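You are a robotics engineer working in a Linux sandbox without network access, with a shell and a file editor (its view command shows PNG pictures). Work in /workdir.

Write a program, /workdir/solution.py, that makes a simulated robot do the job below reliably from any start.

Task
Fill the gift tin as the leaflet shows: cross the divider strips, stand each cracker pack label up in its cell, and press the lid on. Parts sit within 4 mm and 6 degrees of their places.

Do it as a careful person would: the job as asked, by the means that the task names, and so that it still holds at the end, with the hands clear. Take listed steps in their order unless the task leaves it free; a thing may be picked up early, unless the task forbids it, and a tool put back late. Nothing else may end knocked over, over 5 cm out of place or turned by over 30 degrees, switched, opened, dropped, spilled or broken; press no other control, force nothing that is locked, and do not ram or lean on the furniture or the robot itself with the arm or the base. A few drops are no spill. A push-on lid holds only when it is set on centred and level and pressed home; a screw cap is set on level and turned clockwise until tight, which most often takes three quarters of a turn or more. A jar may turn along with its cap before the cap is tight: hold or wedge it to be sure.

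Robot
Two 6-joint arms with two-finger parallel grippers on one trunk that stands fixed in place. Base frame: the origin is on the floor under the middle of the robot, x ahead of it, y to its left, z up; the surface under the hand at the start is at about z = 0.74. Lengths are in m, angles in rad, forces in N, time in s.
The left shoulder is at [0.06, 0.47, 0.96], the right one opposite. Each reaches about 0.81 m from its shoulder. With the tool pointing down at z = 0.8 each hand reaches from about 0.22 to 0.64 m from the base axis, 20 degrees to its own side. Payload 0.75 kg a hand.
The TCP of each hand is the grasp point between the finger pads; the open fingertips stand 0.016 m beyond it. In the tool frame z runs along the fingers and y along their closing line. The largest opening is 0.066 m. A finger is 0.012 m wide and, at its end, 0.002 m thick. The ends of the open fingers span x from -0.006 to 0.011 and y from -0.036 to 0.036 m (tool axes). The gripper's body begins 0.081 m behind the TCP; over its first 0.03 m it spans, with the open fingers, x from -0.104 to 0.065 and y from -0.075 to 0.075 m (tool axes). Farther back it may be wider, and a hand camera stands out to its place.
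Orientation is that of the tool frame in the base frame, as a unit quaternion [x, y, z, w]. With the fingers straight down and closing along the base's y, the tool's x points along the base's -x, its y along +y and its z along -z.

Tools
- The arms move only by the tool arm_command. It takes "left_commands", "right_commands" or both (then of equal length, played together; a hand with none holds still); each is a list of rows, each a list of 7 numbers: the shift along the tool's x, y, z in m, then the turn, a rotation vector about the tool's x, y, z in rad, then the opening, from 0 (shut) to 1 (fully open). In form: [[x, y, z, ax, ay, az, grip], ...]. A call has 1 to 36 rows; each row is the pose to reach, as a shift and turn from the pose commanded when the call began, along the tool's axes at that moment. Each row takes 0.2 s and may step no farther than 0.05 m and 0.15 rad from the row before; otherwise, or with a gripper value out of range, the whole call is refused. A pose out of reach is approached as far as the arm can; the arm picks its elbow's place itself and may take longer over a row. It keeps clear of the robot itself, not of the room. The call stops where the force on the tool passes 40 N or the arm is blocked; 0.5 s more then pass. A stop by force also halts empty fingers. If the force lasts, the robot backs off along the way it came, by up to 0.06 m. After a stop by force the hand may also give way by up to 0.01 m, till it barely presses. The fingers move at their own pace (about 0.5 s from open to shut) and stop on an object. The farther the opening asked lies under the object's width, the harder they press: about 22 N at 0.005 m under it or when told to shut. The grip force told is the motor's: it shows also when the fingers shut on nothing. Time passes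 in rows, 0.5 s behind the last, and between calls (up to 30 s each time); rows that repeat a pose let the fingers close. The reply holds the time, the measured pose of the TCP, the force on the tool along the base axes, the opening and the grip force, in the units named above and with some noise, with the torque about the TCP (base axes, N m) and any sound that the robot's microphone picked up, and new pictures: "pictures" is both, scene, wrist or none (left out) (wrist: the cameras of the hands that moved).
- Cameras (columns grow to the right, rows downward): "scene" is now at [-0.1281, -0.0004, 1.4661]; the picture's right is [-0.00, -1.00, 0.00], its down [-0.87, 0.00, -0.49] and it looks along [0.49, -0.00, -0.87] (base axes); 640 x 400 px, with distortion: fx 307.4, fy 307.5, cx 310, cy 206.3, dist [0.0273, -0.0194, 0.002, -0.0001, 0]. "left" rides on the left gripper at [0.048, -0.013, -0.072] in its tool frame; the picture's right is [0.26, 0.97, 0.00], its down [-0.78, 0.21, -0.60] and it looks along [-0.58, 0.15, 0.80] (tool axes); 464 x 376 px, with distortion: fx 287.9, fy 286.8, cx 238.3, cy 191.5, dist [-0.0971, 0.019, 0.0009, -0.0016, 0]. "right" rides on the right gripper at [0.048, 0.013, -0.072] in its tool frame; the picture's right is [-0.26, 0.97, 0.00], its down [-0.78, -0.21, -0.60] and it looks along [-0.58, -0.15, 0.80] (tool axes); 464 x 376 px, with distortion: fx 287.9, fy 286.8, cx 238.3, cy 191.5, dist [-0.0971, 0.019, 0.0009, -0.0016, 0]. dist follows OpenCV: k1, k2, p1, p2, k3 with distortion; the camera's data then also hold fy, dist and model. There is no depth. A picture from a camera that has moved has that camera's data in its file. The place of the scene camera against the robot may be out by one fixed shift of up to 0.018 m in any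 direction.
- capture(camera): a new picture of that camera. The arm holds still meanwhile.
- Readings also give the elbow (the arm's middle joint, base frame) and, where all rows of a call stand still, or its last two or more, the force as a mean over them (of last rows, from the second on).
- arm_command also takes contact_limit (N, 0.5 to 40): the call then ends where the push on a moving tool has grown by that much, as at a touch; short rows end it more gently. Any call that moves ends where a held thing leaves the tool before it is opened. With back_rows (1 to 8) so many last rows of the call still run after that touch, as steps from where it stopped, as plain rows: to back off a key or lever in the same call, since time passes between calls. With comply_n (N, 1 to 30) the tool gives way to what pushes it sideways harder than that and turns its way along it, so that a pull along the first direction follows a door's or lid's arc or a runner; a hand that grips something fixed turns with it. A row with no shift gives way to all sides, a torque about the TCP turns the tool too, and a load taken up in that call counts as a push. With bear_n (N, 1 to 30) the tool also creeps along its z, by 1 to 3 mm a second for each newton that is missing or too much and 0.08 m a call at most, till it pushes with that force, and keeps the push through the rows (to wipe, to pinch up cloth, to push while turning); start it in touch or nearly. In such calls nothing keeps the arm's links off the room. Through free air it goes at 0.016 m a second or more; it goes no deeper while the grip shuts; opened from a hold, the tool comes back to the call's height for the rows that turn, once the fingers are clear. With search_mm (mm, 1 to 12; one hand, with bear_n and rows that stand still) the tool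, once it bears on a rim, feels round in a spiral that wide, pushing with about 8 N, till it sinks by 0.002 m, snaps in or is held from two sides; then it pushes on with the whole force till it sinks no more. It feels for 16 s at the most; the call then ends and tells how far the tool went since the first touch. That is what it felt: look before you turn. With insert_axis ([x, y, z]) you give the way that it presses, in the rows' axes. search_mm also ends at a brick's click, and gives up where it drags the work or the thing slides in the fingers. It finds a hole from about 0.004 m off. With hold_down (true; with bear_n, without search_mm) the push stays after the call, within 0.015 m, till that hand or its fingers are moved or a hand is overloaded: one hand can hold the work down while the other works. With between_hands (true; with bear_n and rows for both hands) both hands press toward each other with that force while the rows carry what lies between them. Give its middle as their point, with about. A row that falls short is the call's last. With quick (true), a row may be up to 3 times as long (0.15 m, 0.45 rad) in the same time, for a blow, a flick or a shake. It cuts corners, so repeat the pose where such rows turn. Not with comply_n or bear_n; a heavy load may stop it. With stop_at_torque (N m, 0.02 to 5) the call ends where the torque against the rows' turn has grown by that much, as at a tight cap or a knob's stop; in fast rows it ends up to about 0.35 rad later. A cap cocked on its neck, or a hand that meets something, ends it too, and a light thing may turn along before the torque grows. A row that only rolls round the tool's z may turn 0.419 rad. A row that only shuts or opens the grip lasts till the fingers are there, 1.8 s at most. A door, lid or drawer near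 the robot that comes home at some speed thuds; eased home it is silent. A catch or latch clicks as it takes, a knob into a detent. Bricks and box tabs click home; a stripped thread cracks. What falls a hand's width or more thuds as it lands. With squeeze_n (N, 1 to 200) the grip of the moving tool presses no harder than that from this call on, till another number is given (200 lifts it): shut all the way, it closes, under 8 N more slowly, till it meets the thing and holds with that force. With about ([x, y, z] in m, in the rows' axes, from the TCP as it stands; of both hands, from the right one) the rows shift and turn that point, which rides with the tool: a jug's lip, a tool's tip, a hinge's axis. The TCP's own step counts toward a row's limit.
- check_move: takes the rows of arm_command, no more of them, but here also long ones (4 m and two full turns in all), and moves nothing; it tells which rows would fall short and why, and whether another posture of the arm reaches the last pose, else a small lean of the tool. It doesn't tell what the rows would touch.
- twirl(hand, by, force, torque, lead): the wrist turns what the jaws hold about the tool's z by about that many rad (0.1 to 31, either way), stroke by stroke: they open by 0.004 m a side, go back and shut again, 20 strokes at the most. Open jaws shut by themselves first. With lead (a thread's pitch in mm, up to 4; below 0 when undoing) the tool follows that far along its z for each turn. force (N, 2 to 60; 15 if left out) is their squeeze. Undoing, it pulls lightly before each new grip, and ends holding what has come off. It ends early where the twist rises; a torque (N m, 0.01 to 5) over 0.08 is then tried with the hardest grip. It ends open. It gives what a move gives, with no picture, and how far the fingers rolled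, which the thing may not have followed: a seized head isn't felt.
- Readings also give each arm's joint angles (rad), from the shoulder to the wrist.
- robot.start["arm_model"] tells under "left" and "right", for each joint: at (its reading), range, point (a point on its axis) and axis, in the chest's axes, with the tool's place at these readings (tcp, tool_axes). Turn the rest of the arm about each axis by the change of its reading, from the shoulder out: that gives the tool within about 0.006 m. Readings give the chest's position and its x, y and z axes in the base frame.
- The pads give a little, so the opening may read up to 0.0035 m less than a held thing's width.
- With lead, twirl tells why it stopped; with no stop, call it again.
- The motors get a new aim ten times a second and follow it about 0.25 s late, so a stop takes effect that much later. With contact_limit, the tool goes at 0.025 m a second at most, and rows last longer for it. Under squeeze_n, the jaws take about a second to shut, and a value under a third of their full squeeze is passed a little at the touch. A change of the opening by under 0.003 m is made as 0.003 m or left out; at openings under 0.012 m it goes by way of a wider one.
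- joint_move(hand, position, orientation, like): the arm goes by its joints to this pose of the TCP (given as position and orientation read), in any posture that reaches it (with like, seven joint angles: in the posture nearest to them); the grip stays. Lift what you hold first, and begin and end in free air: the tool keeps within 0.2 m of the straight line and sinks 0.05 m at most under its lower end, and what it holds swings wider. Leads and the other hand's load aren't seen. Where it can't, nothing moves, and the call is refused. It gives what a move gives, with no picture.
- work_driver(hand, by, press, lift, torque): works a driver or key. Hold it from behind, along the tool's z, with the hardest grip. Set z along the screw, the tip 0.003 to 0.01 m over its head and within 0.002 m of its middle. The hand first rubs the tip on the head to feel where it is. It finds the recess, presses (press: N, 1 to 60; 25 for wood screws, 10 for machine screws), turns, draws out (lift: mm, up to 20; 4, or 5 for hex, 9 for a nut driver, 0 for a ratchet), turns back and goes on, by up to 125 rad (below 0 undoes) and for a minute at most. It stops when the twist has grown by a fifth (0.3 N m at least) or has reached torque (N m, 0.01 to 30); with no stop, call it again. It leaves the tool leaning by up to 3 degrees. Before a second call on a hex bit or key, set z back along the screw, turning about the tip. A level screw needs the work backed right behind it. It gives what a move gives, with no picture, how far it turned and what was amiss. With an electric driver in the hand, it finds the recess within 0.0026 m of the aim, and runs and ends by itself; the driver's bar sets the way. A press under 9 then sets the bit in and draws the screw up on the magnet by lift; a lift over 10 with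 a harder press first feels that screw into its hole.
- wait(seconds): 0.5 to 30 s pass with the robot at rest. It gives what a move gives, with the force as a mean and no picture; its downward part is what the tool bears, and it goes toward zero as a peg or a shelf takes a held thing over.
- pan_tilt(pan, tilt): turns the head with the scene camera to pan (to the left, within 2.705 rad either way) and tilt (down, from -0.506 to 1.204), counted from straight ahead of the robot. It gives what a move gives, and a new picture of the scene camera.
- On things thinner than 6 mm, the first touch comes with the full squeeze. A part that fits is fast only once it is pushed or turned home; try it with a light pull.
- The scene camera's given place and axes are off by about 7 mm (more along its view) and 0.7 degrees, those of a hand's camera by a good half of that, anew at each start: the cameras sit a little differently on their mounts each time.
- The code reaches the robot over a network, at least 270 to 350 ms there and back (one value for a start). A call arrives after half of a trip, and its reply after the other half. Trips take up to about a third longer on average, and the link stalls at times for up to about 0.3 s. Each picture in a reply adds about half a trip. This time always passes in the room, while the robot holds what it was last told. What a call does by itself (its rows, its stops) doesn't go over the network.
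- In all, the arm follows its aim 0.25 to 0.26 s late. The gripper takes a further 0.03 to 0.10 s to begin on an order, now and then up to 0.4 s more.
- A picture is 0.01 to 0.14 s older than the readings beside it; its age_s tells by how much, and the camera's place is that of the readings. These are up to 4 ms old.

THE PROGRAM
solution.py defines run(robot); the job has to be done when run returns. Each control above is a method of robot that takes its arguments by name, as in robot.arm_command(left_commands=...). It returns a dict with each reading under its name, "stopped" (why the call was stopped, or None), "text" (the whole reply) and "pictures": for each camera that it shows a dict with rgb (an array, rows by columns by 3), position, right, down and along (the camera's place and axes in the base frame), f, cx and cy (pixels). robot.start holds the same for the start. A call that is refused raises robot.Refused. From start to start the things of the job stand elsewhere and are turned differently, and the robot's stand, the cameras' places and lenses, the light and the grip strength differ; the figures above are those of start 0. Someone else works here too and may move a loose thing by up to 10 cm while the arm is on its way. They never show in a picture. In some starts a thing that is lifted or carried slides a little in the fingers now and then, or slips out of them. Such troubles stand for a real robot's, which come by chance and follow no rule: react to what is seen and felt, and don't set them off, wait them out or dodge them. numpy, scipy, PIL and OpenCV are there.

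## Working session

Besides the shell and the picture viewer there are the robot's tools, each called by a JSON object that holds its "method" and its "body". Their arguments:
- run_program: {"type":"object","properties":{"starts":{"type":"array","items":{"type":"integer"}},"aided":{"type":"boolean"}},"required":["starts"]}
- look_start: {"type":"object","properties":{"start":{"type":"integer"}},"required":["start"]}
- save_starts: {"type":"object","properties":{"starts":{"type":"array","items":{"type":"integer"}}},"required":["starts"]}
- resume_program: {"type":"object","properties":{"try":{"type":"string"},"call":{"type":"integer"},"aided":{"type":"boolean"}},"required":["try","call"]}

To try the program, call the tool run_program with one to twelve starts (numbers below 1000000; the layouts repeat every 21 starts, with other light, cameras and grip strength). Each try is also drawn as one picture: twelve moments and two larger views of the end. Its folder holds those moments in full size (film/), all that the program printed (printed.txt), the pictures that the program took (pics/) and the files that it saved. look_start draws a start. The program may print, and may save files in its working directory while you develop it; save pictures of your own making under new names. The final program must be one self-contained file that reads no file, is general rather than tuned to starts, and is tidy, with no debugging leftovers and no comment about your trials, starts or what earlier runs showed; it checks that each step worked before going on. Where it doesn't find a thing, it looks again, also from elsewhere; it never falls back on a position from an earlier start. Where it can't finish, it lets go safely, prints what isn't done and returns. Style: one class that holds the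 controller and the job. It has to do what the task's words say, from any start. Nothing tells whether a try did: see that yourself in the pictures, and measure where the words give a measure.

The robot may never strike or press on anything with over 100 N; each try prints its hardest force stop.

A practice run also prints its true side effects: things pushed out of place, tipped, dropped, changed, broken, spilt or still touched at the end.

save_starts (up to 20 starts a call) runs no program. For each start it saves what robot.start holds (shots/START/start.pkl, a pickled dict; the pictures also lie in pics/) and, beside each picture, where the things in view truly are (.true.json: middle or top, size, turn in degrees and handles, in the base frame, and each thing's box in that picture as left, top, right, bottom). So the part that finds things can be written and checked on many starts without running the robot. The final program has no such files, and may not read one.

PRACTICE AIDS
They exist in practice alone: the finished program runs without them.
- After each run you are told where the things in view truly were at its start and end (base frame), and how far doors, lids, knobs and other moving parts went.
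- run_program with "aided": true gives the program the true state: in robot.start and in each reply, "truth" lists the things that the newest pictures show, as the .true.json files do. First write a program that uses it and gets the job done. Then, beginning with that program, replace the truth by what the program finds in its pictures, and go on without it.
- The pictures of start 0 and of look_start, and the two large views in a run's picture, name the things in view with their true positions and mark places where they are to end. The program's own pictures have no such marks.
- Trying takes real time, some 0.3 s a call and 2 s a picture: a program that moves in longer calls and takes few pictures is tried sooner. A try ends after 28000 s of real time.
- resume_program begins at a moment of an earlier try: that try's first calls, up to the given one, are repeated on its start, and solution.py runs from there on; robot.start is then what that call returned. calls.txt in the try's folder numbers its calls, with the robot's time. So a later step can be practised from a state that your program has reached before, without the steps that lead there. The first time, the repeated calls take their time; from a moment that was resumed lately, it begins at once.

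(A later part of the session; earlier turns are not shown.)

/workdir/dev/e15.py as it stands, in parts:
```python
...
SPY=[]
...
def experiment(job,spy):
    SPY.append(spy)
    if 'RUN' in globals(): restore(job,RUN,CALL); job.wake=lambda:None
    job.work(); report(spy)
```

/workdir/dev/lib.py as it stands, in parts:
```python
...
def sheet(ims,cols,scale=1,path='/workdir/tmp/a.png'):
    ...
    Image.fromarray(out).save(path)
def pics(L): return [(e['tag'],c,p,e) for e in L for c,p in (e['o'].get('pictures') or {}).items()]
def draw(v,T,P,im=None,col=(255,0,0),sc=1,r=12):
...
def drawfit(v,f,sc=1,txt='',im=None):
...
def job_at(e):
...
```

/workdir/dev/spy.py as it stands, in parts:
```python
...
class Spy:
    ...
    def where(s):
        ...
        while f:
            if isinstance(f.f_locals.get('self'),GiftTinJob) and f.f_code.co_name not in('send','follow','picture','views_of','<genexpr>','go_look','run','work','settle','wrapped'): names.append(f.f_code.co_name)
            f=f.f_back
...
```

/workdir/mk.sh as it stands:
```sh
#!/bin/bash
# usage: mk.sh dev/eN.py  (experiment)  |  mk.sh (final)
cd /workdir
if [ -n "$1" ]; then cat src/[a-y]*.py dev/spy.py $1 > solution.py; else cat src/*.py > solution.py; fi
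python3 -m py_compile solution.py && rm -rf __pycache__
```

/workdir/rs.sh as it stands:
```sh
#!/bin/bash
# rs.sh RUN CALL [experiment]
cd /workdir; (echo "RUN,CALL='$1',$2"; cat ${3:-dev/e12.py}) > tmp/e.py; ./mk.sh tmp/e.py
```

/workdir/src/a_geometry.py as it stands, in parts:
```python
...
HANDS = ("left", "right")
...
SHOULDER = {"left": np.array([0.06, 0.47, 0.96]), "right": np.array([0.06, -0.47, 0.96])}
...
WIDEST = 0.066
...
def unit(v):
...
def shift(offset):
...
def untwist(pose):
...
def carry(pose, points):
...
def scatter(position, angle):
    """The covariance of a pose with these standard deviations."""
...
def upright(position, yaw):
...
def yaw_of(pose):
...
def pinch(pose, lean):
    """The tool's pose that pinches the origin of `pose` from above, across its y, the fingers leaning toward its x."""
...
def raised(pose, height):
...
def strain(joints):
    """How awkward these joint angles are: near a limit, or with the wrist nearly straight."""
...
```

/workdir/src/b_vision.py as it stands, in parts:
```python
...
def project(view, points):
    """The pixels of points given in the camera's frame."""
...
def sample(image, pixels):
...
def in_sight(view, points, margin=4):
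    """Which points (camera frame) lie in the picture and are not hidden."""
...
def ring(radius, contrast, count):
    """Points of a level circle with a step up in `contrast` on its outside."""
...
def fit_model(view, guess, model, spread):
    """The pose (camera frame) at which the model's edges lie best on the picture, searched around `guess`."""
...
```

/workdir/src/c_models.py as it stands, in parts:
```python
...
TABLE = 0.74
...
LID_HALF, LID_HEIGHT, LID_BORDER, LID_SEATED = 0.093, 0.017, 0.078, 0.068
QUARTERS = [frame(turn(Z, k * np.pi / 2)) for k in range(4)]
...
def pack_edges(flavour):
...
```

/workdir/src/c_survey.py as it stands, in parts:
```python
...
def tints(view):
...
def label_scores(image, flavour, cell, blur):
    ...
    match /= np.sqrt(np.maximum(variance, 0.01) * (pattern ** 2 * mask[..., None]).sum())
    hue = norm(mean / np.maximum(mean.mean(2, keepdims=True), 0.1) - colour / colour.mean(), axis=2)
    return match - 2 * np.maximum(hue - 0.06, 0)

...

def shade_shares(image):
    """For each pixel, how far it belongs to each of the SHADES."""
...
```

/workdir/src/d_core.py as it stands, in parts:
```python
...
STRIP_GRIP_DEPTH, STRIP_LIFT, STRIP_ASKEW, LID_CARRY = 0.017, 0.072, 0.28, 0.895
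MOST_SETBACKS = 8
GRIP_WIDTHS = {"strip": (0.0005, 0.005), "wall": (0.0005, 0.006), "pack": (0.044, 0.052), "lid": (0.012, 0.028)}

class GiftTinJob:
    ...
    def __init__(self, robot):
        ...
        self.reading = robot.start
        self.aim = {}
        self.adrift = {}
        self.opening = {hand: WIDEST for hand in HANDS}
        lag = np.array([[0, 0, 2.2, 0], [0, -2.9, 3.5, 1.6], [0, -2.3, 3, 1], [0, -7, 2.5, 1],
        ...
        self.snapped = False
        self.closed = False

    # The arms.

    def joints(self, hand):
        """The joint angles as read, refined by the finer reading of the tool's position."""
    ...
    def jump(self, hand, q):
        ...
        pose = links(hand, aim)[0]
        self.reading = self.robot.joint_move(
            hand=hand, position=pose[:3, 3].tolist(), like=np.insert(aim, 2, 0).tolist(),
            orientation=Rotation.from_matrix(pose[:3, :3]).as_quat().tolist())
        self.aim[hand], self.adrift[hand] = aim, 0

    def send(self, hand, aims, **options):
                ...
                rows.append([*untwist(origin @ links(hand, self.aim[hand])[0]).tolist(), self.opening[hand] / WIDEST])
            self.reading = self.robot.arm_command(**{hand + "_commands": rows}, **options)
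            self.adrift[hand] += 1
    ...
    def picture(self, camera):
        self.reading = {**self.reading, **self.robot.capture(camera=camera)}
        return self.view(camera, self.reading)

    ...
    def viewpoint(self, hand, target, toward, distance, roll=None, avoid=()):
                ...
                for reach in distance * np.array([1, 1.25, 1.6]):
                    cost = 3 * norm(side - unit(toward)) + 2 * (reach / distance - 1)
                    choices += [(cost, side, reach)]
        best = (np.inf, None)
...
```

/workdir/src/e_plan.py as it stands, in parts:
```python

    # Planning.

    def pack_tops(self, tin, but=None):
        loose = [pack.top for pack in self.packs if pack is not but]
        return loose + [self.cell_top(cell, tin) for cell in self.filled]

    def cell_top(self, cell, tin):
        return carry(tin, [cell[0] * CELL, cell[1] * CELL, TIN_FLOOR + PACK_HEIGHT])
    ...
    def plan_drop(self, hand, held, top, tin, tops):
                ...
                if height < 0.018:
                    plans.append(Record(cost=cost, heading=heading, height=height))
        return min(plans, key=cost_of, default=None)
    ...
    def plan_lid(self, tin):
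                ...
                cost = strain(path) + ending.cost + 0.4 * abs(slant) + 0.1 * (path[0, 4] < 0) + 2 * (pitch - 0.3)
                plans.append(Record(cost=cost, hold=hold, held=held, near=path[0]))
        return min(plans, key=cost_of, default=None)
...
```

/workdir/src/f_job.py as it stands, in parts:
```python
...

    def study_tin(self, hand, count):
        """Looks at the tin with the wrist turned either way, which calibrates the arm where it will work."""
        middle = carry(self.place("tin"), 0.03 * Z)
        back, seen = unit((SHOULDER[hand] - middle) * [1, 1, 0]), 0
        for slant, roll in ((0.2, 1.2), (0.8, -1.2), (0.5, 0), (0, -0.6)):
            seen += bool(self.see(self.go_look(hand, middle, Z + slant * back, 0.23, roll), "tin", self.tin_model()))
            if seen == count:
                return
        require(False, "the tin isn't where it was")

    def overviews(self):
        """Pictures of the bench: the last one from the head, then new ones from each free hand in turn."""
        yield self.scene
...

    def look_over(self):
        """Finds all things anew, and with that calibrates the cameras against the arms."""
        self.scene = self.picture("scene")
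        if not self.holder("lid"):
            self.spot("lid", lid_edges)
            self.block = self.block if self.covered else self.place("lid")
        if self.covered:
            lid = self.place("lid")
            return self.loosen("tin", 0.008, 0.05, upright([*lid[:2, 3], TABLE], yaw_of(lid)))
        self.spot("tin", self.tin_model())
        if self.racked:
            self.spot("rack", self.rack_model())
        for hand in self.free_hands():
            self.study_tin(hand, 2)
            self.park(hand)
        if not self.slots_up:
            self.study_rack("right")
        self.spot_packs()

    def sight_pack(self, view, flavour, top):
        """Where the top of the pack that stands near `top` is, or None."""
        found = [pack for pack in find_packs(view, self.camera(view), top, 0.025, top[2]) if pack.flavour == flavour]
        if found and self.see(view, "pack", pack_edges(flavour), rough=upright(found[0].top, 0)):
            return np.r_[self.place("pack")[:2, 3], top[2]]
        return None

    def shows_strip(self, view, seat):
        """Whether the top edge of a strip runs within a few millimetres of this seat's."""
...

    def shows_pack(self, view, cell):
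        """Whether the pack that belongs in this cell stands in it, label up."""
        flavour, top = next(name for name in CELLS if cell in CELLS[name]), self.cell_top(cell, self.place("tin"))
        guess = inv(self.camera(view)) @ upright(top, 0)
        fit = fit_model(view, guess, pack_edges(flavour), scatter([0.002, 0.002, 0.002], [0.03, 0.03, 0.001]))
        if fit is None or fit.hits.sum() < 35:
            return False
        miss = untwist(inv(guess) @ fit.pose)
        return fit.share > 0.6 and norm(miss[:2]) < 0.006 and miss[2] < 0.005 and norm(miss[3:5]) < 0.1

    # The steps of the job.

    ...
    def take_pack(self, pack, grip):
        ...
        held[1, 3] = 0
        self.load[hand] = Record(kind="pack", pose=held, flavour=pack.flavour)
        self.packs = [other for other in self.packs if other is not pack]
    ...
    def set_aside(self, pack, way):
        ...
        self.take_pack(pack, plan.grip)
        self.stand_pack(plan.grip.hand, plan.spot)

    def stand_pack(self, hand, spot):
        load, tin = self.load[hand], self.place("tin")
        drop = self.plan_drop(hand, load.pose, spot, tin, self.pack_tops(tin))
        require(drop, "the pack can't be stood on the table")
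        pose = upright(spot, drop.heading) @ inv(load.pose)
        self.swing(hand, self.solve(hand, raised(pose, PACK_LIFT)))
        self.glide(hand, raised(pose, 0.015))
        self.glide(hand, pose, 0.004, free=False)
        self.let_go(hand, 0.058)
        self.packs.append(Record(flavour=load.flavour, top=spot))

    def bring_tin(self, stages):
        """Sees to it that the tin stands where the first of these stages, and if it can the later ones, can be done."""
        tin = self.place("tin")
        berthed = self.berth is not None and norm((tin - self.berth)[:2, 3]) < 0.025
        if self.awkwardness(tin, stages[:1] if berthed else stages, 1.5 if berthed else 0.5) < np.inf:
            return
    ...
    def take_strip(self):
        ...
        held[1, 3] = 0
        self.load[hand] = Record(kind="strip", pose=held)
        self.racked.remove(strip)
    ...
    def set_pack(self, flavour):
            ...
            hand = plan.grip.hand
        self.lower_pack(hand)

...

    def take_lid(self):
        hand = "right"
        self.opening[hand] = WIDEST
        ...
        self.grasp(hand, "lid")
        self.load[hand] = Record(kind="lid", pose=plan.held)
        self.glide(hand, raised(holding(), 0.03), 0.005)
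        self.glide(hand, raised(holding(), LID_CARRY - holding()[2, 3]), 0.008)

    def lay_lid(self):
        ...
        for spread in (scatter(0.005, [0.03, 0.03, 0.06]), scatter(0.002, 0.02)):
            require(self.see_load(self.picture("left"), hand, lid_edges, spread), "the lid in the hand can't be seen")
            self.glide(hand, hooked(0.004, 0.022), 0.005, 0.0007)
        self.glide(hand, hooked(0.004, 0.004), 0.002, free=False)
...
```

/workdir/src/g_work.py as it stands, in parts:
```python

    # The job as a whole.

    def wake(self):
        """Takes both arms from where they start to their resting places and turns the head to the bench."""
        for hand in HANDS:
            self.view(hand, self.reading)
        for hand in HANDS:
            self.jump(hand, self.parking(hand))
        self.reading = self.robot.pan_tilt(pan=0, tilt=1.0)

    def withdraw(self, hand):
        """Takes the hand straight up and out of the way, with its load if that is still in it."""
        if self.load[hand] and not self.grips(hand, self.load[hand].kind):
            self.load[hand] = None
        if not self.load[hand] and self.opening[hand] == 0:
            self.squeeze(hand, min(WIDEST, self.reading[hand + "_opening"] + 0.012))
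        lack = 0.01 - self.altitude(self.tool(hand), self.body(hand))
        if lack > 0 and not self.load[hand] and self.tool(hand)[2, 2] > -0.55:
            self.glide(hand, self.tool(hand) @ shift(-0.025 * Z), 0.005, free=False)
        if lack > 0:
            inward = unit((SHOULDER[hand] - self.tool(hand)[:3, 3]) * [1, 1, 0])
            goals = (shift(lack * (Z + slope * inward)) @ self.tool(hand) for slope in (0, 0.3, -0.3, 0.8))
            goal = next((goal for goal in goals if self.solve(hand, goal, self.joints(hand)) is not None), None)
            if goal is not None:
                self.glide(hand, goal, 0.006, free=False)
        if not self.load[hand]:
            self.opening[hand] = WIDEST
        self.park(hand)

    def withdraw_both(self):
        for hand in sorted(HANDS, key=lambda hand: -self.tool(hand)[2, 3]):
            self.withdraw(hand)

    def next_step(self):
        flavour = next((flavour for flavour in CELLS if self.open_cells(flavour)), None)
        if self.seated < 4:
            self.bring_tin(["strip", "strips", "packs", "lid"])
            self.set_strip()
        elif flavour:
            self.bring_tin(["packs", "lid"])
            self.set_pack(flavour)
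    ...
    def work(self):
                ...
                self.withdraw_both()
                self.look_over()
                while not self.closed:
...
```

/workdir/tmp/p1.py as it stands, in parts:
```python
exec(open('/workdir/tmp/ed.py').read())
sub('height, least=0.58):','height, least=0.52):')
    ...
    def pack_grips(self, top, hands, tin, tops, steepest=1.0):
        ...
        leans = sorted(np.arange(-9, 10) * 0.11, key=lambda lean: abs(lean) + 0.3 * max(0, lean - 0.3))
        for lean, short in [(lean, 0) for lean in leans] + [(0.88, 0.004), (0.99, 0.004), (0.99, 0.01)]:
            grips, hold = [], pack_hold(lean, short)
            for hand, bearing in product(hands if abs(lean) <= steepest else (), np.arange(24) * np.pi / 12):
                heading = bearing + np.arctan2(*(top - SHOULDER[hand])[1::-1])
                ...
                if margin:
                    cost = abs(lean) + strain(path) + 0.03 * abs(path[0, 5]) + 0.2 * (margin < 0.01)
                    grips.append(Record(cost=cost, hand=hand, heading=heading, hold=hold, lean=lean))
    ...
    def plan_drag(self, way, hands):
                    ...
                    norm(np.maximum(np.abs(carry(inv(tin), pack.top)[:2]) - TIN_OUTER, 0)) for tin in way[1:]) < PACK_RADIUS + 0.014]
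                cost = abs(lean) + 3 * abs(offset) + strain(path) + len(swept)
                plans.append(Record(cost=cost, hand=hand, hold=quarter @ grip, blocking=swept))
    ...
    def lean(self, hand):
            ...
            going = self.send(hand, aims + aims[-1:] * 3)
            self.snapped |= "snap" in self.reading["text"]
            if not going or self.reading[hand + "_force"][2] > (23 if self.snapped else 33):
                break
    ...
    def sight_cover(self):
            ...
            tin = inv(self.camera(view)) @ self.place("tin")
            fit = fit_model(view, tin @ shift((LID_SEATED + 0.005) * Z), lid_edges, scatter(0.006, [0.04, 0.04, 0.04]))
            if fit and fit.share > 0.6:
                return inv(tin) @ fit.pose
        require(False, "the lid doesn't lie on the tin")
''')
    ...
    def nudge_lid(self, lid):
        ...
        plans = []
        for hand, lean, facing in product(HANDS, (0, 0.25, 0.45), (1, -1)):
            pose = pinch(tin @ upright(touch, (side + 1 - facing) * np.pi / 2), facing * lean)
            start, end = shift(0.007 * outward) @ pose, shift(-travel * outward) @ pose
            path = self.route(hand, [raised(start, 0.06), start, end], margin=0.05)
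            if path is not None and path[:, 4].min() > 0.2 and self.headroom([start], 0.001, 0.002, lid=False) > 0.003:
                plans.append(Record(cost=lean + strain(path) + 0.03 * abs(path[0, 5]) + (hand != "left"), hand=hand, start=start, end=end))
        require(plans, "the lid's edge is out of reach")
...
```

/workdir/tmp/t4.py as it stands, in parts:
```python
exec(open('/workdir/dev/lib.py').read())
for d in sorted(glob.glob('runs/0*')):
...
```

```bash
cd /workdir; cp -r src bak/src_035; cat > tmp/p40.py <<'EOF'
exec(open('/workdir/tmp/ed.py').read())
sub('''    # The arms.

''','''    def call(self, control, **arguments):
        """Uses one of the robot's controls, keeps its readings and listens for the lid."""
        self.reading = {**self.reading, **getattr(self.robot, control)(**arguments)}
        self.snapped |= "snap" in self.reading["text"]

    # The arms.

''')
sub('''        self.reading = self.robot.joint_move(
            hand=hand, position=pose[:3, 3].tolist(), like=np.insert(aim, 2, 0).tolist(),
            orientation=Rotation.from_matrix(pose[:3, :3]).as_quat().tolist())
''','''        self.call("joint_move", hand=hand, position=pose[:3, 3].tolist(), like=np.insert(aim, 2, 0).tolist(),
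                  orientation=Rotation.from_matrix(pose[:3, :3]).as_quat().tolist())
''')
sub('''self.reading = self.robot.arm_command(**{hand + "_commands": rows}, **options)''','''self.call("arm_command", **{hand + "_commands": rows}, **options)''')
sub('''        self.reading = {**self.reading, **self.robot.capture(camera=camera)}
''','''        self.call("capture", camera=camera)
''')
sub('''self.reading = self.robot.pan_tilt(pan=0, tilt=1.0)''','''self.call("pan_tilt", pan=0, tilt=1.0)''')
sub('''            self.snapped |= "snap" in self.reading["text"]
            if not going''','''            if not going''')
method('sight_pack','''
    def sight_pack(self, view, flavour, top):
        """Where the top of the pack that stands near `top` is, or None."""
        found = [pack.top for pack in find_packs(view, self.camera(view), top, 0.025, top[2]) if pack.flavour == flavour]
        if any(self.see(view, "pack", pack_edges(flavour), 0.55, upright(rough, 0)) for rough in found[:1] + [top]):
            return np.r_[self.place("pack")[:2, 3], top[2]]
        return None
''')
sub('''np.arange(24) * np.pi / 12):''','''np.arange(0.5, 24) * np.pi / 12):''')
sub('''[(0.88, 0.004), (0.99, 0.004), (0.99, 0.01)]''','''list(product((-0.88, 0.88, -0.99, 0.99), (0.004,))) + [(-0.99, 0.01), (0.99, 0.01)]''')
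sub('''product(HANDS, (0, 0.25, 0.45), (1, -1)):
            pose = pinch(tin @ upright(touch''','''product(HANDS, (0, 0.25, 0.45, -0.2, -0.35), (1, -1)):
            pose = pinch(tin @ upright(touch''')
sub('''self.headroom([start], 0.001, 0.002, lid=False) > 0.003:
                plans.append(Record(cost=lean + strain(path)''','''self.headroom([start], 0.001, 0.009, lid=False) > 0.008:
                plans.append(Record(cost=max(lean, -3 * lean) + strain(path)''')
EOF
python3 tmp/p40.py; grep -n "where\|f_code" dev/spy.py | head; sed -i "s/not in('send',/not in('call','send',/" dev/spy.py; OMP_NUM_THREADS=1 timeout 550 python3 dev/dry.py "[10,15,18,19,20]" "[0,1]" v
```

```text
11:    def where(s):
14:            if isinstance(f.f_locals.get('self'),GiftTinJob) and f.f_code.co_name not in('send','follow','picture','views_of','<genexpr>','go_look','run','work','settle','wrapped'): names.append(f.f_code.co_name)
19:            o=getattr(s.r,n)(**k); j=s.job; s.note(o); tag=s.where()
10 0 ok 8s l0.0A l0.0A DRAGr0.0(295,10,-0.1) S0.0 S0.0 S0.0 S0.0 l0.0^2 l0.2^2 l0.0^2 l0.0^2 l0.0^2 l0.0^12 l-0.1^13 l0.0^12 l-0.9A l0.1^15 L0.8
15 0 ok 6s l0.0A l0.0A DRAGr0.3(295,10,0.0) S0.2 S0.1 S0.0 S0.0 l0.0^2 l-0.4^2 l0.0^2 l0.0^2 l0.0^2 l0.0^12 l-0.1^13 l0.0^12 l-0.8A l0.1^15 L0.4
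18 0 ok 29s DRAGr0.1(295,10,0.0) S0.3 S0.1 S0.3 S0.0 l0.0^2 l0.3^2 l0.0^2 l0.0^2 l0.0^2 l-0.1^13 l0.0^12 l0.0^12 l-0.9A l0.1^15 L0.3
19 0 ok 6s l0.0A DRAGr0.0(295,10,0.0) S0.0 S0.0 S0.0 S0.0 l0.0^2 l-0.4^2 l0.0^2 l0.0^2 r-0.9A l0.0^2 l0.1^15 l0.0^12 l-0.1^13 l0.0^12 L0.3
20 0 ok 8s l0.0A l0.0A l0.0A DRAGr0.0(295,10,-0.0) S0.0 S0.0 S0.0 S0.0 l0.0^2 l0.3^2 l0.0^2 l-0.9A l0.0^2 l0.7A l0.0^2 l0.0^12 l-0.1^13 r0.0^12 l0.0^12 L0.4
10 1 ok 7s l0.0A l0.0A DRAGr0.0(295,25,0.0) S0.0 S0.0 S0.1 S0.0 l0.0^2 l0.2^2 l0.0^2 l0.0^2 l0.0^2 l0.1^15 l0.0^12 l-0.1^13 l-1.0A l0.0^12 L1.0
15 1 ok 5s l0.0A l0.0A DRAGr0.3(295,10,0.0) S0.2 S0.0 S0.0 S0.1 l0.0^2 l-0.4^2 l0.0^2 l0.0^2 l0.0^2 l0.0^12 l-0.1^13 l0.0^12 l-0.8A l0.2^14 L0.4
18 1 ok 22s DRAGr0.1(295,10,0.0) S0.3 S0.0 S0.0 S0.2 l0.0^2 l0.3^2 l0.0^2 l0.0^2 l0.0^2 l0.1^15 l0.0^12 l-0.1^13 l-0.9A l0.0^12 L0.3
19 1 ok 7s l0.0A DRAGr0.0(295,10,0.0) S0.0 S0.0 S0.0 S0.0 l0.0^2 l-0.4^2 l0.0^2 l0.0^2 r-0.8A l0.0^2 l0.1^15 l0.0^12 l-0.1^13 l0.0^12 L0.3
20 1 ok 8s l0.0A l0.0A l0.0A DRAGr0.0(295,10,-0.0) S0.0 S0.0 S0.0 S0.0 l0.0^2 l0.3^2 l0.0^2 l-1.0A l0.0^2 l-0.7A l0.0^2 l0.0^12 l-0.1^13 r0.0^12 l0.0^12 L0.4
```

```bash
cd /workdir; cat > tmp/p41.py <<'EOF'
exec(open('/workdir/tmp/ed.py').read())
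sub('''MOST_SETBACKS = 8
GRIP_WIDTHS = {"strip": (0.0005, 0.005), "wall": (0.0005, 0.006), "pack": (0.044, 0.052), "lid": (0.012, 0.028)}''',
'''MOST_SETBACKS = 6
SHUT = 0.0005
GRIP_WIDTHS = {"strip": (SHUT, 0.005), "wall": (SHUT, 0.006), "pack": (0.044, 0.052), "lid": (0.015, 0.028)}''')
sub('''        self.aim = {}
        self.adrift = {}
''','''        self.aim = {hand: self.joints(hand) for hand in HANDS}
        self.adrift = {hand: np.inf for hand in HANDS}
''')
sub('''        self.closed = False

''','''        self.closed = False
        self.setbacks = 0
        self.random = np.random.default_rng(0)

''')
sub('''    # Planning.

''','''    # Planning.

    def whim(self):
        """A chance share of a plan's cost, by which a step that keeps failing is tried in other ways."""
        return self.random.uniform(0, 0.25 * max(0, self.setbacks - 1))

''')
sub('''0.03 * abs(path[0, 5]) + 0.2 * (margin < 0.01)''','''0.03 * abs(path[0, 5]) + 0.2 * (margin < 0.01) + self.whim()''')
sub('''                plans.append(Record(cost=cost, hold=hold, held=held, near=path[0]))''','''                plans.append(Record(cost=cost + self.whim(), hold=hold, held=held, near=path[0]))''')
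sub('''cost = abs(lean) + 3 * abs(offset) + strain(path) + len(swept)''','''cost = abs(lean) + 3 * abs(offset) + strain(path) + len(swept) + self.whim()''')
sub('''plans.append(Record(cost=cost, heading=heading, height=height))''','''plans.append(Record(cost=cost + self.whim(), heading=heading, height=height))''')
sub('''cost = 3 * norm(side - unit(toward)) + 2 * (reach / distance - 1)
''','''cost = 3 * norm(side - unit(toward)) + 2 * (reach / distance - 1) + 2 * self.whim()
''')
method('study_tin','''
    def study_tin(self, hand, count):
        """So many pictures of the tin with the wrist turned either way, which calibrate the arm where it will work."""
        middle = carry(self.place("tin"), 0.03 * Z)
        back, views = unit((SHOULDER[hand] - middle) * [1, 1, 0]), []
        for slant, roll in ((0.2, 1.2), (0.8, -1.2), (0.5, 0), (0, -0.6)):
            view = self.go_look(hand, middle, Z + slant * back, 0.23, roll)
            views += [view] if self.see(view, "tin", self.tin_model()) else []
            if len(views) == count:
                return views
        raise RuntimeError("the tin isn't where it was")
''')
method('look_over','''
    def look_over(self):
        """Finds all things anew, and with that calibrates the cameras against the arms."""
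        self.scene = self.picture("scene")
        self.spot("lid", lid_edges)
        lid = self.place("lid")
        off_tin = norm((lid - self.place("tin"))[:2, 3])
        self.covered = len(self.filled) == 9 and off_tin < norm((lid - self.block)[:2, 3])
        if self.covered:
            moved_along = upright([*lid[:2, 3], TABLE], yaw_of(lid)) if off_tin > 0.03 else None
            return self.loosen("tin", 0.004 + 0.2 * off_tin, 0.05, moved_along)
        self.block = lid
        self.spot("tin", self.tin_model())
        if self.racked:
            self.spot("rack", self.rack_model())
        for hand in self.free_hands():
            views = self.study_tin(hand, 2)
            self.park(hand)
            for flavour in CELLS if self.seated == 4 else ():
                self.filled.update({cell: flavour for cell in self.open_cells(flavour)
                                    if any(self.shows_pack(view, cell) for view in views)})
        if not self.slots_up:
            self.study_rack("right")
        self.spot_packs()
''')
method('shows_pack','''
    def shows_pack(self, view, cell):
        """Whether the pack that belongs in this cell stands in it, label up."""
        flavour, top = next(name for name in CELLS if cell in CELLS[name]), self.cell_top(cell, self.place("tin"))
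        guess = inv(self.camera(view)) @ upright(top, 0)
        fit = fit_model(view, guess, pack_edges(flavour), scatter([0.002, 0.002, 0.002], [0.03, 0.03, 0.001]))
        if fit is None or fit.hits.sum() < 35 or fit.share < 0.6 or flavour_at(view, fit.pose) != flavour:
            return False
        miss = untwist(inv(guess) @ fit.pose)
        return norm(miss[:2]) < 0.006 and miss[2] < 0.005 and norm(miss[3:5]) < 0.1
''')
sub('''def shade_shares(image):''','''def flavour_at(view, top):
    """The flavour whose colour the pack with its top at this pose (camera frame) shows around its label."""
    points = carry(top, ring((LABEL_RADIUS + PATCH_RADIUS) / 2, Z, 24)[:, :3])
    colour = np.median(sample(tints(view), project(view, points[in_sight(view, points, 0)])), 0)
    return max(FLAVOURS, key=lambda flavour: unit(colour) @ unit(FLAVOURS[flavour]))


def shade_shares(image):''')
sub('''self.load[hand] = Record(kind="pack", pose=held, flavour=pack.flavour)''','''self.load[hand] = Record(kind="pack", pose=held, home=upright(top, grip.heading), flavour=pack.flavour)''')
sub('''self.load[hand] = Record(kind="strip", pose=held)''','''self.load[hand] = Record(kind="strip", pose=held, home=self.strip_pose(strip))''')
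method('stand_pack','''
    def stand_pack(self, hand, spot):
        load, tin = self.load[hand], self.place("tin")
        drop = self.plan_drop(hand, load.pose, spot, tin, self.pack_tops(tin))
        require(drop, "the pack can't be stood on the table")
        self.set_down(hand, upright(spot, drop.heading))
        self.packs.append(Record(flavour=load.flavour, top=spot))

    def set_down(self, hand, place):
        """Stands the hand's pack or strip at this place."""
        pose = place @ inv(self.load[hand].pose)
        self.swing(hand, self.solve(hand, raised(pose, PACK_LIFT)))
        self.glide(hand, raised(pose, 0.015), tolerance=0.002)
        self.glide(hand, pose, 0.004, free=False)
        self.let_go(hand, min(WIDEST, self.reading[hand + "_opening"] + 0.01))
''')
sub('''        self.load[hand] = Record(kind="lid", pose=plan.held)
        self.glide(hand, raised(holding(), 0.03), 0.005)
        self.glide(hand, raised(holding(), LID_CARRY - holding()[2, 3]), 0.008)
''','''        self.load[hand] = Record(kind="lid", pose=plan.held, taken=holding())
        self.snapped = False
        for height in (0.03, 0.06, LID_CARRY - holding()[2, 3]):
            self.glide(hand, raised(holding(), height), 0.006)
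            require(self.grips(hand, "lid"), "the lid sags in the fingers")

    def return_lid(self, hand):
        """Lays the lid back on its block; one that sags is brought in higher, its far side beyond the block."""
        taken, now = self.load[hand].taken, self.tool(hand)
        if norm((now - taken)[:2, 3]) > 0.01:
            ahead = 0.035 * unit((self.block - taken)[:3, 3] * [1, 1, 0])
            way = [raised(taken, LID_CARRY - taken[2, 3])]
            if not self.grips(hand, "lid"):
                way = [shift(ahead + height * Z) @ taken for height in (0.17, 0.125)] + way
            self.glide(hand, raised(now, way[0][2, 3] - now[2, 3]), 0.006, free=False)
            for pose in way:
                self.glide(hand, pose, free=False)
        self.glide(hand, taken, 0.004, free=False)
        self.squeeze(hand, 0.045)
        self.load[hand] = None
''')
sub('''            require(self.see_load(self.picture("left"), hand, lid_edges, spread), "the lid in the hand can't be seen")
''','''            require(self.grips(hand, "lid"), "the lid sags in the fingers")
            require(self.see_load(self.picture("left"), hand, lid_edges, spread), "the lid in the hand can't be seen")
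''')
sub('''            fit = fit_model(view, tin @ shift((LID_SEATED + 0.005) * Z), lid_edges, scatter(0.006, [0.04, 0.04, 0.04]))
            if fit and fit.share > 0.6:
                return inv(tin) @ fit.pose
        require(False, "the lid doesn't lie on the tin")''','''            for guess in (tin @ shift((LID_SEATED + 0.005) * Z), inv(self.camera(view)) @ self.place("lid")):
                fit = fit_model(view, guess, lid_edges, scatter(0.006, 0.04))
                if fit and fit.share > 0.6 and norm((inv(tin) @ fit.pose)[:2, 3]) < 0.08:
                    lid = inv(tin) @ fit.pose
                    return lid @ QUARTERS[round(-yaw_of(lid) / (np.pi / 2)) % 4]
        raise RuntimeError("the lid doesn't lie on the tin")''')
open('/workdir/src/g_work.py','w').write('''
    # The job as a whole.

    def wake(self):
        """Takes both arms from where they start to their resting places and turns the head to the bench."""
        self.call("pan_tilt", pan=0, tilt=1.0)
        for hand in HANDS:
            self.jump(hand, self.parking(hand))

    def withdraw(self, hand):
        """Takes the hand straight up and out of the way. It keeps a pack or a strip, but lays the lid back."""
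        if self.load[hand]:
            self.send(hand, [self.aim[hand]] * 7)
            if self.reading[hand + "_opening"] < SHUT:
                self.load[hand] = None
            elif self.load[hand].kind == "lid":
                self.return_lid(hand)
        if not self.load[hand] and self.opening[hand] == 0:
            self.squeeze(hand, min(WIDEST, self.reading[hand + "_opening"] + 0.012))
        lack = 0.01 - self.altitude(self.tool(hand), self.body(hand))
        if lack > 0 and not self.load[hand] and self.tool(hand)[2, 2] > -0.5:
            self.glide(hand, self.tool(hand) @ shift(-0.03 * Z), 0.005, free=False)
        if lack > 0:
            inward = unit((SHOULDER[hand] - self.tool(hand)[:3, 3]) * [1, 1, 0])
            goals = (shift(lack * (Z + slope * inward)) @ self.tool(hand) for slope in (0, 0.3, -0.3, 0.8))
            goal = next((goal for goal in goals if self.solve(hand, goal, self.joints(hand)) is not None), None)
            if goal is not None:
                self.glide(hand, goal, 0.006, free=False)
        if not self.load[hand]:
            self.opening[hand] = WIDEST
        self.park(hand)

    def withdraw_both(self, put_back=()):
        """Takes both hands out of the way; loads of the kinds in `put_back` go back to where they were taken."""
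        for hand in sorted(HANDS, key=lambda hand: (hand != "left" or not self.holder("lid"), -self.tool(hand)[2, 3])):
            self.withdraw(hand)
        for hand in filter(None, map(self.holder, put_back)):
            self.set_down(hand, self.load[hand].home)
            self.park(hand)

    def next_step(self):
        flavour = next((flavour for flavour in CELLS if self.open_cells(flavour)), None)
        if self.seated < 4:
            self.bring_tin(["strip", "strips", "packs", "lid"])
            self.set_strip()
        elif flavour:
            self.bring_tin(["packs", "lid"])
            self.set_pack(flavour)
        elif self.covered:
            self.press_lid()
        else:
            self.bring_tin(["lid"])
            self.check_filling()
            self.take_lid()
            self.lay_lid()

    def undone(self):
        """The parts of the job that are still to do."""
        return ([f"divider strip {seat + 1}" for seat in range(self.seated, 4)]
                + [f"a {flavour} pack" for flavour in CELLS for _ in self.open_cells(flavour)]
                + ["laying the lid on"] * (not self.covered) + ["pressing the lid home"] * (not self.closed))

    def attempt(self, *steps):
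        """Runs the steps one after the other; tells whether they all went well."""
        try:
            for step in steps:
                step()
        except (RuntimeError, self.robot.Refused) as setback:
            print(f"Setback: {setback}.")
            return False
        return True

    def work(self):
        for hand in HANDS:
            self.view(hand, self.reading)
        going, fewest = self.attempt(self.wake, self.look_over), np.inf
        while not self.closed and self.setbacks < MOST_SETBACKS:
            if len(self.undone()) < fewest:
                fewest, self.setbacks = len(self.undone()), 0
            if going:
                going = self.attempt(self.next_step)
            else:
                self.setbacks += 1
                going = self.attempt(lambda: self.withdraw_both(["pack"] * (self.setbacks > 1)), self.look_over)
        any(self.attempt(lambda: self.withdraw_both(["pack", "strip"])) for _ in range(3))
        print("The tin is filled and closed." if self.closed else f"Not done: {', '.join(self.undone())}.")
''')
sub('''    def take_lid(self):
''','''    def check_filling(self):
        """Sees to it that all nine packs still stand in their cells."""
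        self.park("right")
        unseen = list(self.filled)
        for view in filter(self.see_tin, self.watch_tin("left", ((0, 0.1), (0.5, 0.3), (-0.4, 0.3)))):
            unseen = [cell for cell in unseen if not self.shows_pack(view, cell)]
            if not unseen:
                return self.park("left")
        self.filled = {cell: flavour for cell, flavour in self.filled.items() if cell not in unseen}
        raise RuntimeError("not all packs can be seen in their cells")

    def take_lid(self):
''')
EOF
python3 tmp/p41.py; sed -i 's/require(False, \(.*\))$/raise RuntimeError(\1)/' src/*.py; grep -n "raise Runtime" src/*.py | cut -c1-140; cat > tmp/t5.py <<'EOF'
exec(open('/workdir/dev/lib.py').read())
import collections
for run in sys.argv[1:]:
    L=load(run); C=collections.Counter(); 
    for i,e in enumerate(L):
        if not e['o'].get('pictures') or 'job' not in e: continue
        if not (e['tag'].endswith('lower_pack') or 'study_tin' in e['tag']): continue
        j=job_at(e)
        if j.seated<4 or any(j.load.values()): continue
        j.reading=e['o']; c=list(e['o']['pictures'])[0]; v=j.view(c,e['o'])
        j2=job_at(L[i+1]); j.state=j2.state
        tr=e['o']['truth']; T=j.place('tin')
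        for f in CELLS:
            for cell in CELLS[f]:
                top=j.cell_top(cell,T); there=any('pack' in t['name'] and norm(np.subtract(t['centre'][:2],top[:2]))<.022 for t in tr)
                new=cell in j2.filled and cell not in j.filled
                if new or 'study' in e['tag']: C[('new' if new else 'study',there,bool(j.shows_pack(v,cell)))]+=1
    print(run,dict(C))
EOF
OMP_NUM_THREADS=1 python3 tmp/t5.py 033_start{10,17,19,25,27,34,36} 031_start{14,15}
```

```text
src/a_geometry.py:205:        raise RuntimeError(setback)
src/f_job.py:41:        raise RuntimeError("the tin isn't where it was")
src/f_job.py:215:        raise RuntimeError("the tin's way can't be cleared")
src/f_job.py:310:        raise RuntimeError("the strip in the hand can't be seen")
src/f_job.py:341:            raise RuntimeError("the strip catches above its seat")
src/f_job.py:408:        raise RuntimeError("not all packs can be seen in their cells")
src/f_job.py:498:        raise RuntimeError("the lid doesn't lie on the tin")
033_start10 {('new', True, True): 8, ('study', True, True): 169, ('study', False, False): 48, ('study', True, False): 35}
033_start17 {('new', True, True): 9, ('study', True, True): 16, ('study', False, False): 20}
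033_start19 {('new', True, True): 8, ('study', True, True): 23, ('study', False, False): 12, ('study', True, False): 1, ('new', True, False): 1}
033_start25 {('new', True, True): 9, ('study', True, True): 22, ('study', False, False): 12, ('study', True, False): 2}
033_start27 {('new', True, True): 9}
033_start34 {('new', True, True): 8, ('new', True, False): 1}
033_start36 {('new', True, True): 8, ('study', True, True): 192, ('study', False, False): 28, ('study', True, False): 32}
031_start14 {('new', True, True): 9, ('study', True, True): 4, ('study', False, False): 32}
031_start15 {('new', True, True): 8, ('new', True, False): 1}
```

```bash
cd /workdir; cat > tmp/t6.py <<'EOF'
exec(open('/workdir/dev/lib.py').read())
ims=[]
for run in sys.argv[1:]:
    L=load(run)
    for i,e in enumerate(L):
        if not e['o'].get('pictures') or 'job' not in e or not e['tag'].endswith('lower_pack'): continue
        j=job_at(e)
        if any(j.load.values()): continue
        j.reading=e['o']; c=list(e['o']['pictures'])[0]; v=j.view(c,e['o']); j2=job_at(L[i+1]); T=j.place('tin')
        for cell in j2.filled:
            if cell in j.filled: continue
            f=j2.filled[cell]; guess=inv(j.camera(v))@upright(j.cell_top(cell,T),0)
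            fit=fit_model(v,guess,pack_edges(f),scatter([0.002, 0.002, 0.002], [0.03, 0.03, 0.001]))
            if not j.shows_pack(v,cell):
                points = carry(fit.pose, ring((LABEL_RADIUS + PATCH_RADIUS) / 2, Z, 24)[:, :3])
                print(run,i,f,flavour_at(v,fit.pose),np.median(sample(tints(v), project(v, points)), 0),np.median((v.rgb/tints(v)).reshape(-1,3),0),fit.share,untwist(inv(guess)@fit.pose)*1000); ims.append(drawfit(v,fit))
sheet(ims,3)
EOF
OMP_NUM_THREADS=1 python3 tmp/t6.py 033_start{19,34} 031_start15
```

```text
033_start19 394 soy shrimp [1.03 0.61 0.55] [nan nan nan] 0.6666666666666666 [ 0.15 -1.19 -1.05  4.54 -0.55 -0.  ]
033_start34 358 soy shrimp [1.26 0.84 0.81] [177. 193. 175.] 0.7361111111111112 [-1.58  1.35  0.73 10.13 -3.4   0.01]
031_start15 587 soy soy [0.89 0.42 0.21] [110.  nan  nan] 0.5555555555555556 [ 0.31  0.79 -0.93 -4.66  4.18  0.  ]/workdir/tmp/t6.py:16: RuntimeWarning: invalid value encountered in divide
  print(run,i,f,flavour_at(v,fit.pose),np.median(sample(tints(v), project(v, points)), 0),np.median((v.rgb/tints(v)).reshape(-1,3),0),fit.share,untwist(inv(guess)@fit.pose)*1000); ims.append(drawfit(v,fit))
```

View /workdir/tmp/a.png

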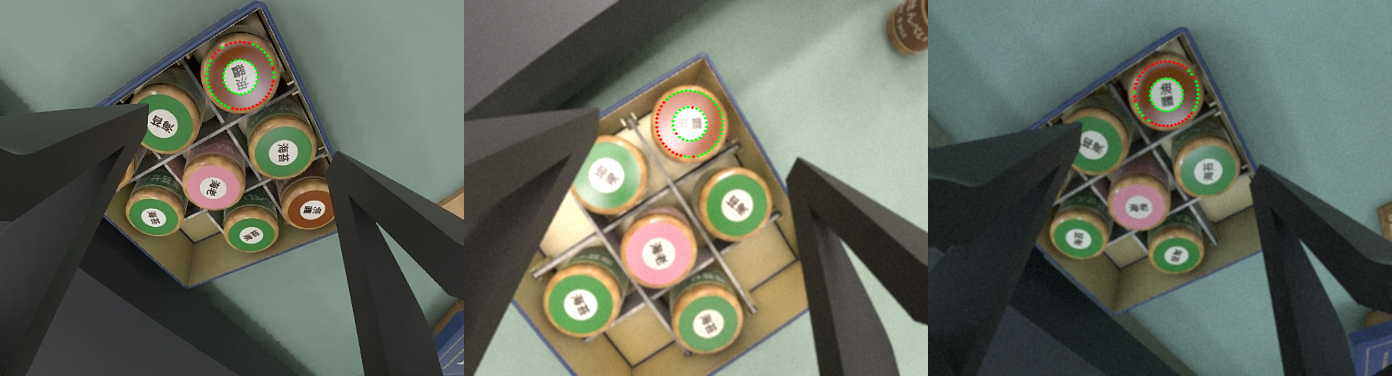

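```bash
cd /workdir; cat > tmp/p42.py <<'EOF'
exec(open('/workdir/tmp/ed.py').read())
method('flavour_at','''
def hue(colour):
    """The direction in which a colour departs from white, which glare doesn't change."""
    return unit(colour - unit(LABEL) * (unit(LABEL) @ colour))


def flavour_at(view, top):
    """The flavour whose colour the pack with its top at this pose (camera frame) shows around its label."""
    points = carry(top, ring((LABEL_RADIUS + PATCH_RADIUS) / 2, Z, 24)[:, :3])
    colour = np.mean(sample(tints(view), project(view, points[in_sight(view, points, 0)])), 0)
    return max(FLAVOURS, key=lambda flavour: hue(colour) @ hue(FLAVOURS[flavour]))
''')
sub('''    hue = norm(mean / np.maximum(mean.mean(2, keepdims=True), 0.1) - colour / colour.mean(), axis=2)
    return match - 2 * np.maximum(hue - 0.06, 0)''','''    cast = norm(mean / np.maximum(mean.mean(2, keepdims=True), 0.1) - colour / colour.mean(), axis=2)
    return match - 2 * np.maximum(cast - 0.06, 0)''')
EOF
python3 tmp/p42.py; OMP_NUM_THREADS=1 python3 tmp/t5.py 033_start{10,17,19,20,25,27,34,36,47} 031_start{8,9,11,12,14,15,16}; cat dev/e15.py | head -8
```

```text
033_start10 {('new', True, True): 8, ('study', True, True): 181, ('study', False, False): 48, ('study', True, False): 23}
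033_start17 {('new', True, True): 9, ('study', True, True): 16, ('study', False, False): 20}
033_start19 {('new', True, True): 9, ('study', True, True): 23, ('study', False, False): 12, ('study', True, False): 1}
033_start20 {('new', True, True): 9}
033_start25 {('new', True, True): 9, ('study', True, True): 24, ('study', False, False): 12}
033_start27 {('new', True, True): 9}
033_start34 {('new', True, True): 9}
033_start36 {('new', True, True): 8, ('study', True, True): 201, ('study', False, False): 28, ('study', True, False): 23}
033_start47 {('new', True, True): 9}
031_start8 {('study', False, False): 108, ('new', True, True): 9}
031_start9 {('new', True, True): 9}
031_start11 {('new', True, True): 8, ('new', True, False): 1, ('study', True, True): 30, ('study', False, False): 4, ('study', True, False): 2}
031_start12 {('new', True, True): 9}
031_start14 {('new', True, True): 9, ('study', True, True): 4, ('study', False, False): 32}
031_start15 {('new', True, True): 8, ('new', True, False): 1}
031_start16 {('new', True, True): 9}
plain_require=require
def require(c,m):
    if not c: print('@',len(SPY[0].log)-1+SPY[0].log[0].get('offset',0),SPY[0].where(),end=': ')
    plain_require(c,m)
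SPY=[]
def report(spy):
    L=spy.log; k=[i for i,e in enumerate(L) if 'take_lid' in e['tag']]
    seen={}
```

```bash
cd /workdir; cat > tmp/p43.py <<'EOF'
exec(open('/workdir/tmp/ed.py').read())
sub('''        for hand in HANDS:
            self.view(hand, self.reading)
        going,''','''        going,''')
sub('''        self.call("pan_tilt", pan=0, tilt=1.0)
''','''        for hand in HANDS:
            self.view(hand, self.reading)
        self.call("pan_tilt", pan=0, tilt=1.0)
''')
EOF
python3 tmp/p43.py
python3 - <<'EOF'
s=open('/workdir/dev/e15.py').read()
s=s[s.index('SPY=[]'):]
s='''import builtins
def print(*a,**k):
    if a and str(a[0]).startswith('Setback'):
        t=traceback.extract_tb(sys.exc_info()[2]); a=('@',len(SPY[0].log)-1+SPY[0].log[0].get('offset',0),'/'.join(f.name for f in t if f.name not in('attempt','require','next_step','<lambda>'))[-50:],a[0][8:])
    builtins.print(*a,**k)
'''+s.replace("job.wake=lambda:None","job.wake=job.withdraw_both; globals().get('prepare',lambda j:0)(job)").replace("'take_lid' in e['tag']","'take_lid' in e['tag'] and len(pickle.loads(e['job'])['filled'])==9")
open('/workdir/dev/e15.py','w').write(s)
EOF
sed -i "s/not in('call',/not in('attempt','<lambda>','call',/" dev/spy.py
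cat > dev/e17.py <<'EOF'
def prepare(job):
    L=pickle.load(open(f'/workdir/runs/{RUN}/log.pkl','rb'))
    job.load['right'].taken=job.tool('right',np.delete(L[427]['o']['right_joint angles'],2))
EOF
cat dev/e15.py dev/e17.py > tmp/x.py; ./rs.sh 033_start47 430 tmp/x.py
```

```text
(no output)
```

{"method": "resume_program", "body": {"try": "033_start47", "call": 430, "aided": true}}

```text
start 47: the program ran to its end; ended at 1708 s after 102 calls; force stops 0; side effects: none; picture: runs/036_start47/film.png
truly, at the start (base frame, m): gift tin middle [0.378, -0.005, 0.772], turned -93.0 degrees; divider strip middle [0.52, -0.135, 0.765], turned 4.0 degrees; divider strip middle [0.522, -0.169, 0.765], turned 4.0 degrees; divider strip middle [0.524, -0.203, 0.765], turned 4.0 degrees; divider strip middle [0.526, -0.237, 0.765], turned 4.0 degrees; seaweed cracker pack middle [0.597, -0.071, 0.767], turned -61.0 degrees; soy cracker pack middle [0.527, 0.188, 0.767], turned 48.0 degrees; soy cracker pack middle [0.34, 0.201, 0.767], turned 139.0 degrees; soy cracker pack middle [0.433, 0.182, 0.767], turned 23.0 degrees; seaweed cracker pack middle [0.386, 0.294, 0.767], turned -110.0 degrees; shrimp cracker pack middle [0.52, 0.103, 0.767], turned 107.0 degrees; seaweed cracker pack middle [0.712, 0.239, 0.767], turned 156.0 degrees; seaweed cracker pack middle [0.648, 0.132, 0.767], turned -179.0 degrees; soy cracker pack middle [0.631, 0.282, 0.767], turned 13.0 degrees; tin lid middle [0.392, -0.387, 0.794], turned -61.0 degrees; strip rack middle [0.523, -0.186, 0.749], turned -86.0 degrees
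truly, at the end (base frame, m): gift tin middle [0.296, 0.011, 0.772], turned -90.0 degrees; divider strip middle [0.267, 0.011, 0.761], turned 90.0 degrees; divider strip middle [0.325, 0.011, 0.761], turned 90.0 degrees; divider strip middle [0.295, -0.018, 0.761], turned 0.0 degrees; divider strip middle [0.296, 0.04, 0.761], turned 0.0 degrees; seaweed cracker pack middle [0.354, 0.011, 0.771], turned -134.0 degrees; soy cracker pack middle [0.354, 0.068, 0.771], turned 124.0 degrees; soy cracker pack middle [0.238, -0.047, 0.771], turned 46.0 degrees; soy cracker pack middle [0.237, 0.071, 0.771], turned 15.0 degrees; seaweed cracker pack middle [0.296, -0.048, 0.771], turned 166.0 degrees; shrimp cracker pack middle [0.296, 0.012, 0.771], turned 77.0 degrees; seaweed cracker pack middle [0.296, 0.069, 0.771], turned 70.0 degrees; seaweed cracker pack middle [0.238, 0.011, 0.771], turned 68.0 degrees; soy cracker pack middle [0.352, -0.048, 0.771], turned -14.0 degrees; tin lid middle [0.395, -0.395, 0.794], turned -61.0 degrees; thumb nut middle [0.48, 0.662, 0.817], turned -90.0 degrees
@ 450 look_over/spot  the tin can't be seen.
@ 463 look_over/spot  the tin can't be seen.
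@ 476 look_over/spot  the tin can't be seen.
@ 491 look_over/spot  the tin can't be seen.
@ 504 look_over/spot  the tin can't be seen.
@ 517 look_over/spot  the tin can't be seen.
@ 532 look_over/spot  the tin can't be seen.
Not done: laying the lid on, pressing the lid home.
packs 9 worst [ 2.6 -1.   0. ]
calls 103 pics 35
```

```bash
cd /workdir; cat > tmp/t7.py <<'EOF'
exec(open('/workdir/dev/lib.py').read())
L=load('036_start47'); ims=[]
for i,e in enumerate(L[:22]):
    for c in (e['o'].get('pictures') or {}):
        if 'job' not in e: continue
        j=job_at(e); j.reading=e['o']; v=j.view(c,e['o'])
        R=outlines(v,j.camera(v),'tin'); print(i,c,e['tag'],[(r[:2,3].round(3),round(yaw_of(r),2)) for r in R])
        best=None
        for r in R+[j.place('tin')]:
            f=fit_model(v,inv(j.camera(v))@r,j.tin_model(),scatter(0.007,[.015,.015,.06])); print('   ',f and (f.share.round(2),f.hits.sum()))
        ims.append(drawfit(v,f,1))
sheet(ims,2)
EOF
python3 tmp/t7.py
```

```text
7 scene look_over [(array([0.3 , 0.01]), np.float64(-0.03)), (array([ 0.56, -0.32]), np.float64(0.47)), (array([ 0.58, -0.35]), np.float64(0.47))]
    (np.float64(0.42), np.int64(49))
    (np.float64(0.22), np.int64(31))
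    (np.float64(0.23), np.int64(32))
    (np.float64(0.42), np.int64(50))
9 left look_over/spot/overviews []
    (np.float64(0.98), np.int64(43))
13 right look_over/spot/overviews [(array([ 0.48, -0.24]), np.float64(0.72)), (array([ 0.56, -0.51]), np.float64(0.35)), (array([ 0.53, -0.31]), np.float64(0.6))]
    (np.float64(0.04), np.int64(4))
    (np.float64(0.39), np.int64(14))
    (np.float64(0.27), np.int64(23))
    (np.float64(1.0), np.int64(25))
16 left look_over/spot/overviews [(array([0.3 , 0.26]), np.float64(0.72)), (array([0.32, 0.23]), np.float64(0.72)), (array([0.35, 0.21]), np.float64(0.72))]
    None
    (np.float64(0.0), np.int64(0))
    (np.float64(0.03), np.int64(1))
    (np.float64(0.73), np.int64(19))
19 right look_over/spot/overviews [(array([ 0.56, -0.33]), np.float64(0.47)), (array([ 0.54, -0.3 ]), np.float64(0.53)), (array([ 0.53, -0.28]), np.float64(0.53))]
    (np.float64(0.23), np.int64(23))
    (np.float64(0.23), np.int64(23))
    (np.float64(0.17), np.int64(17))
    (np.float64(0.91), np.int64(10))
21 scene look_over [(array([0.3 , 0.01]), np.float64(-0.03)), (array([ 0.56, -0.32]), np.float64(0.47)), (array([ 0.58, -0.35]), np.float64(0.47))]
    (np.float64(0.45), np.int64(54))
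    (np.float64(0.25), np.int64(35))
    (np.float64(0.24), np.int64(33))
    (np.float64(0.49), np.int64(58))
```

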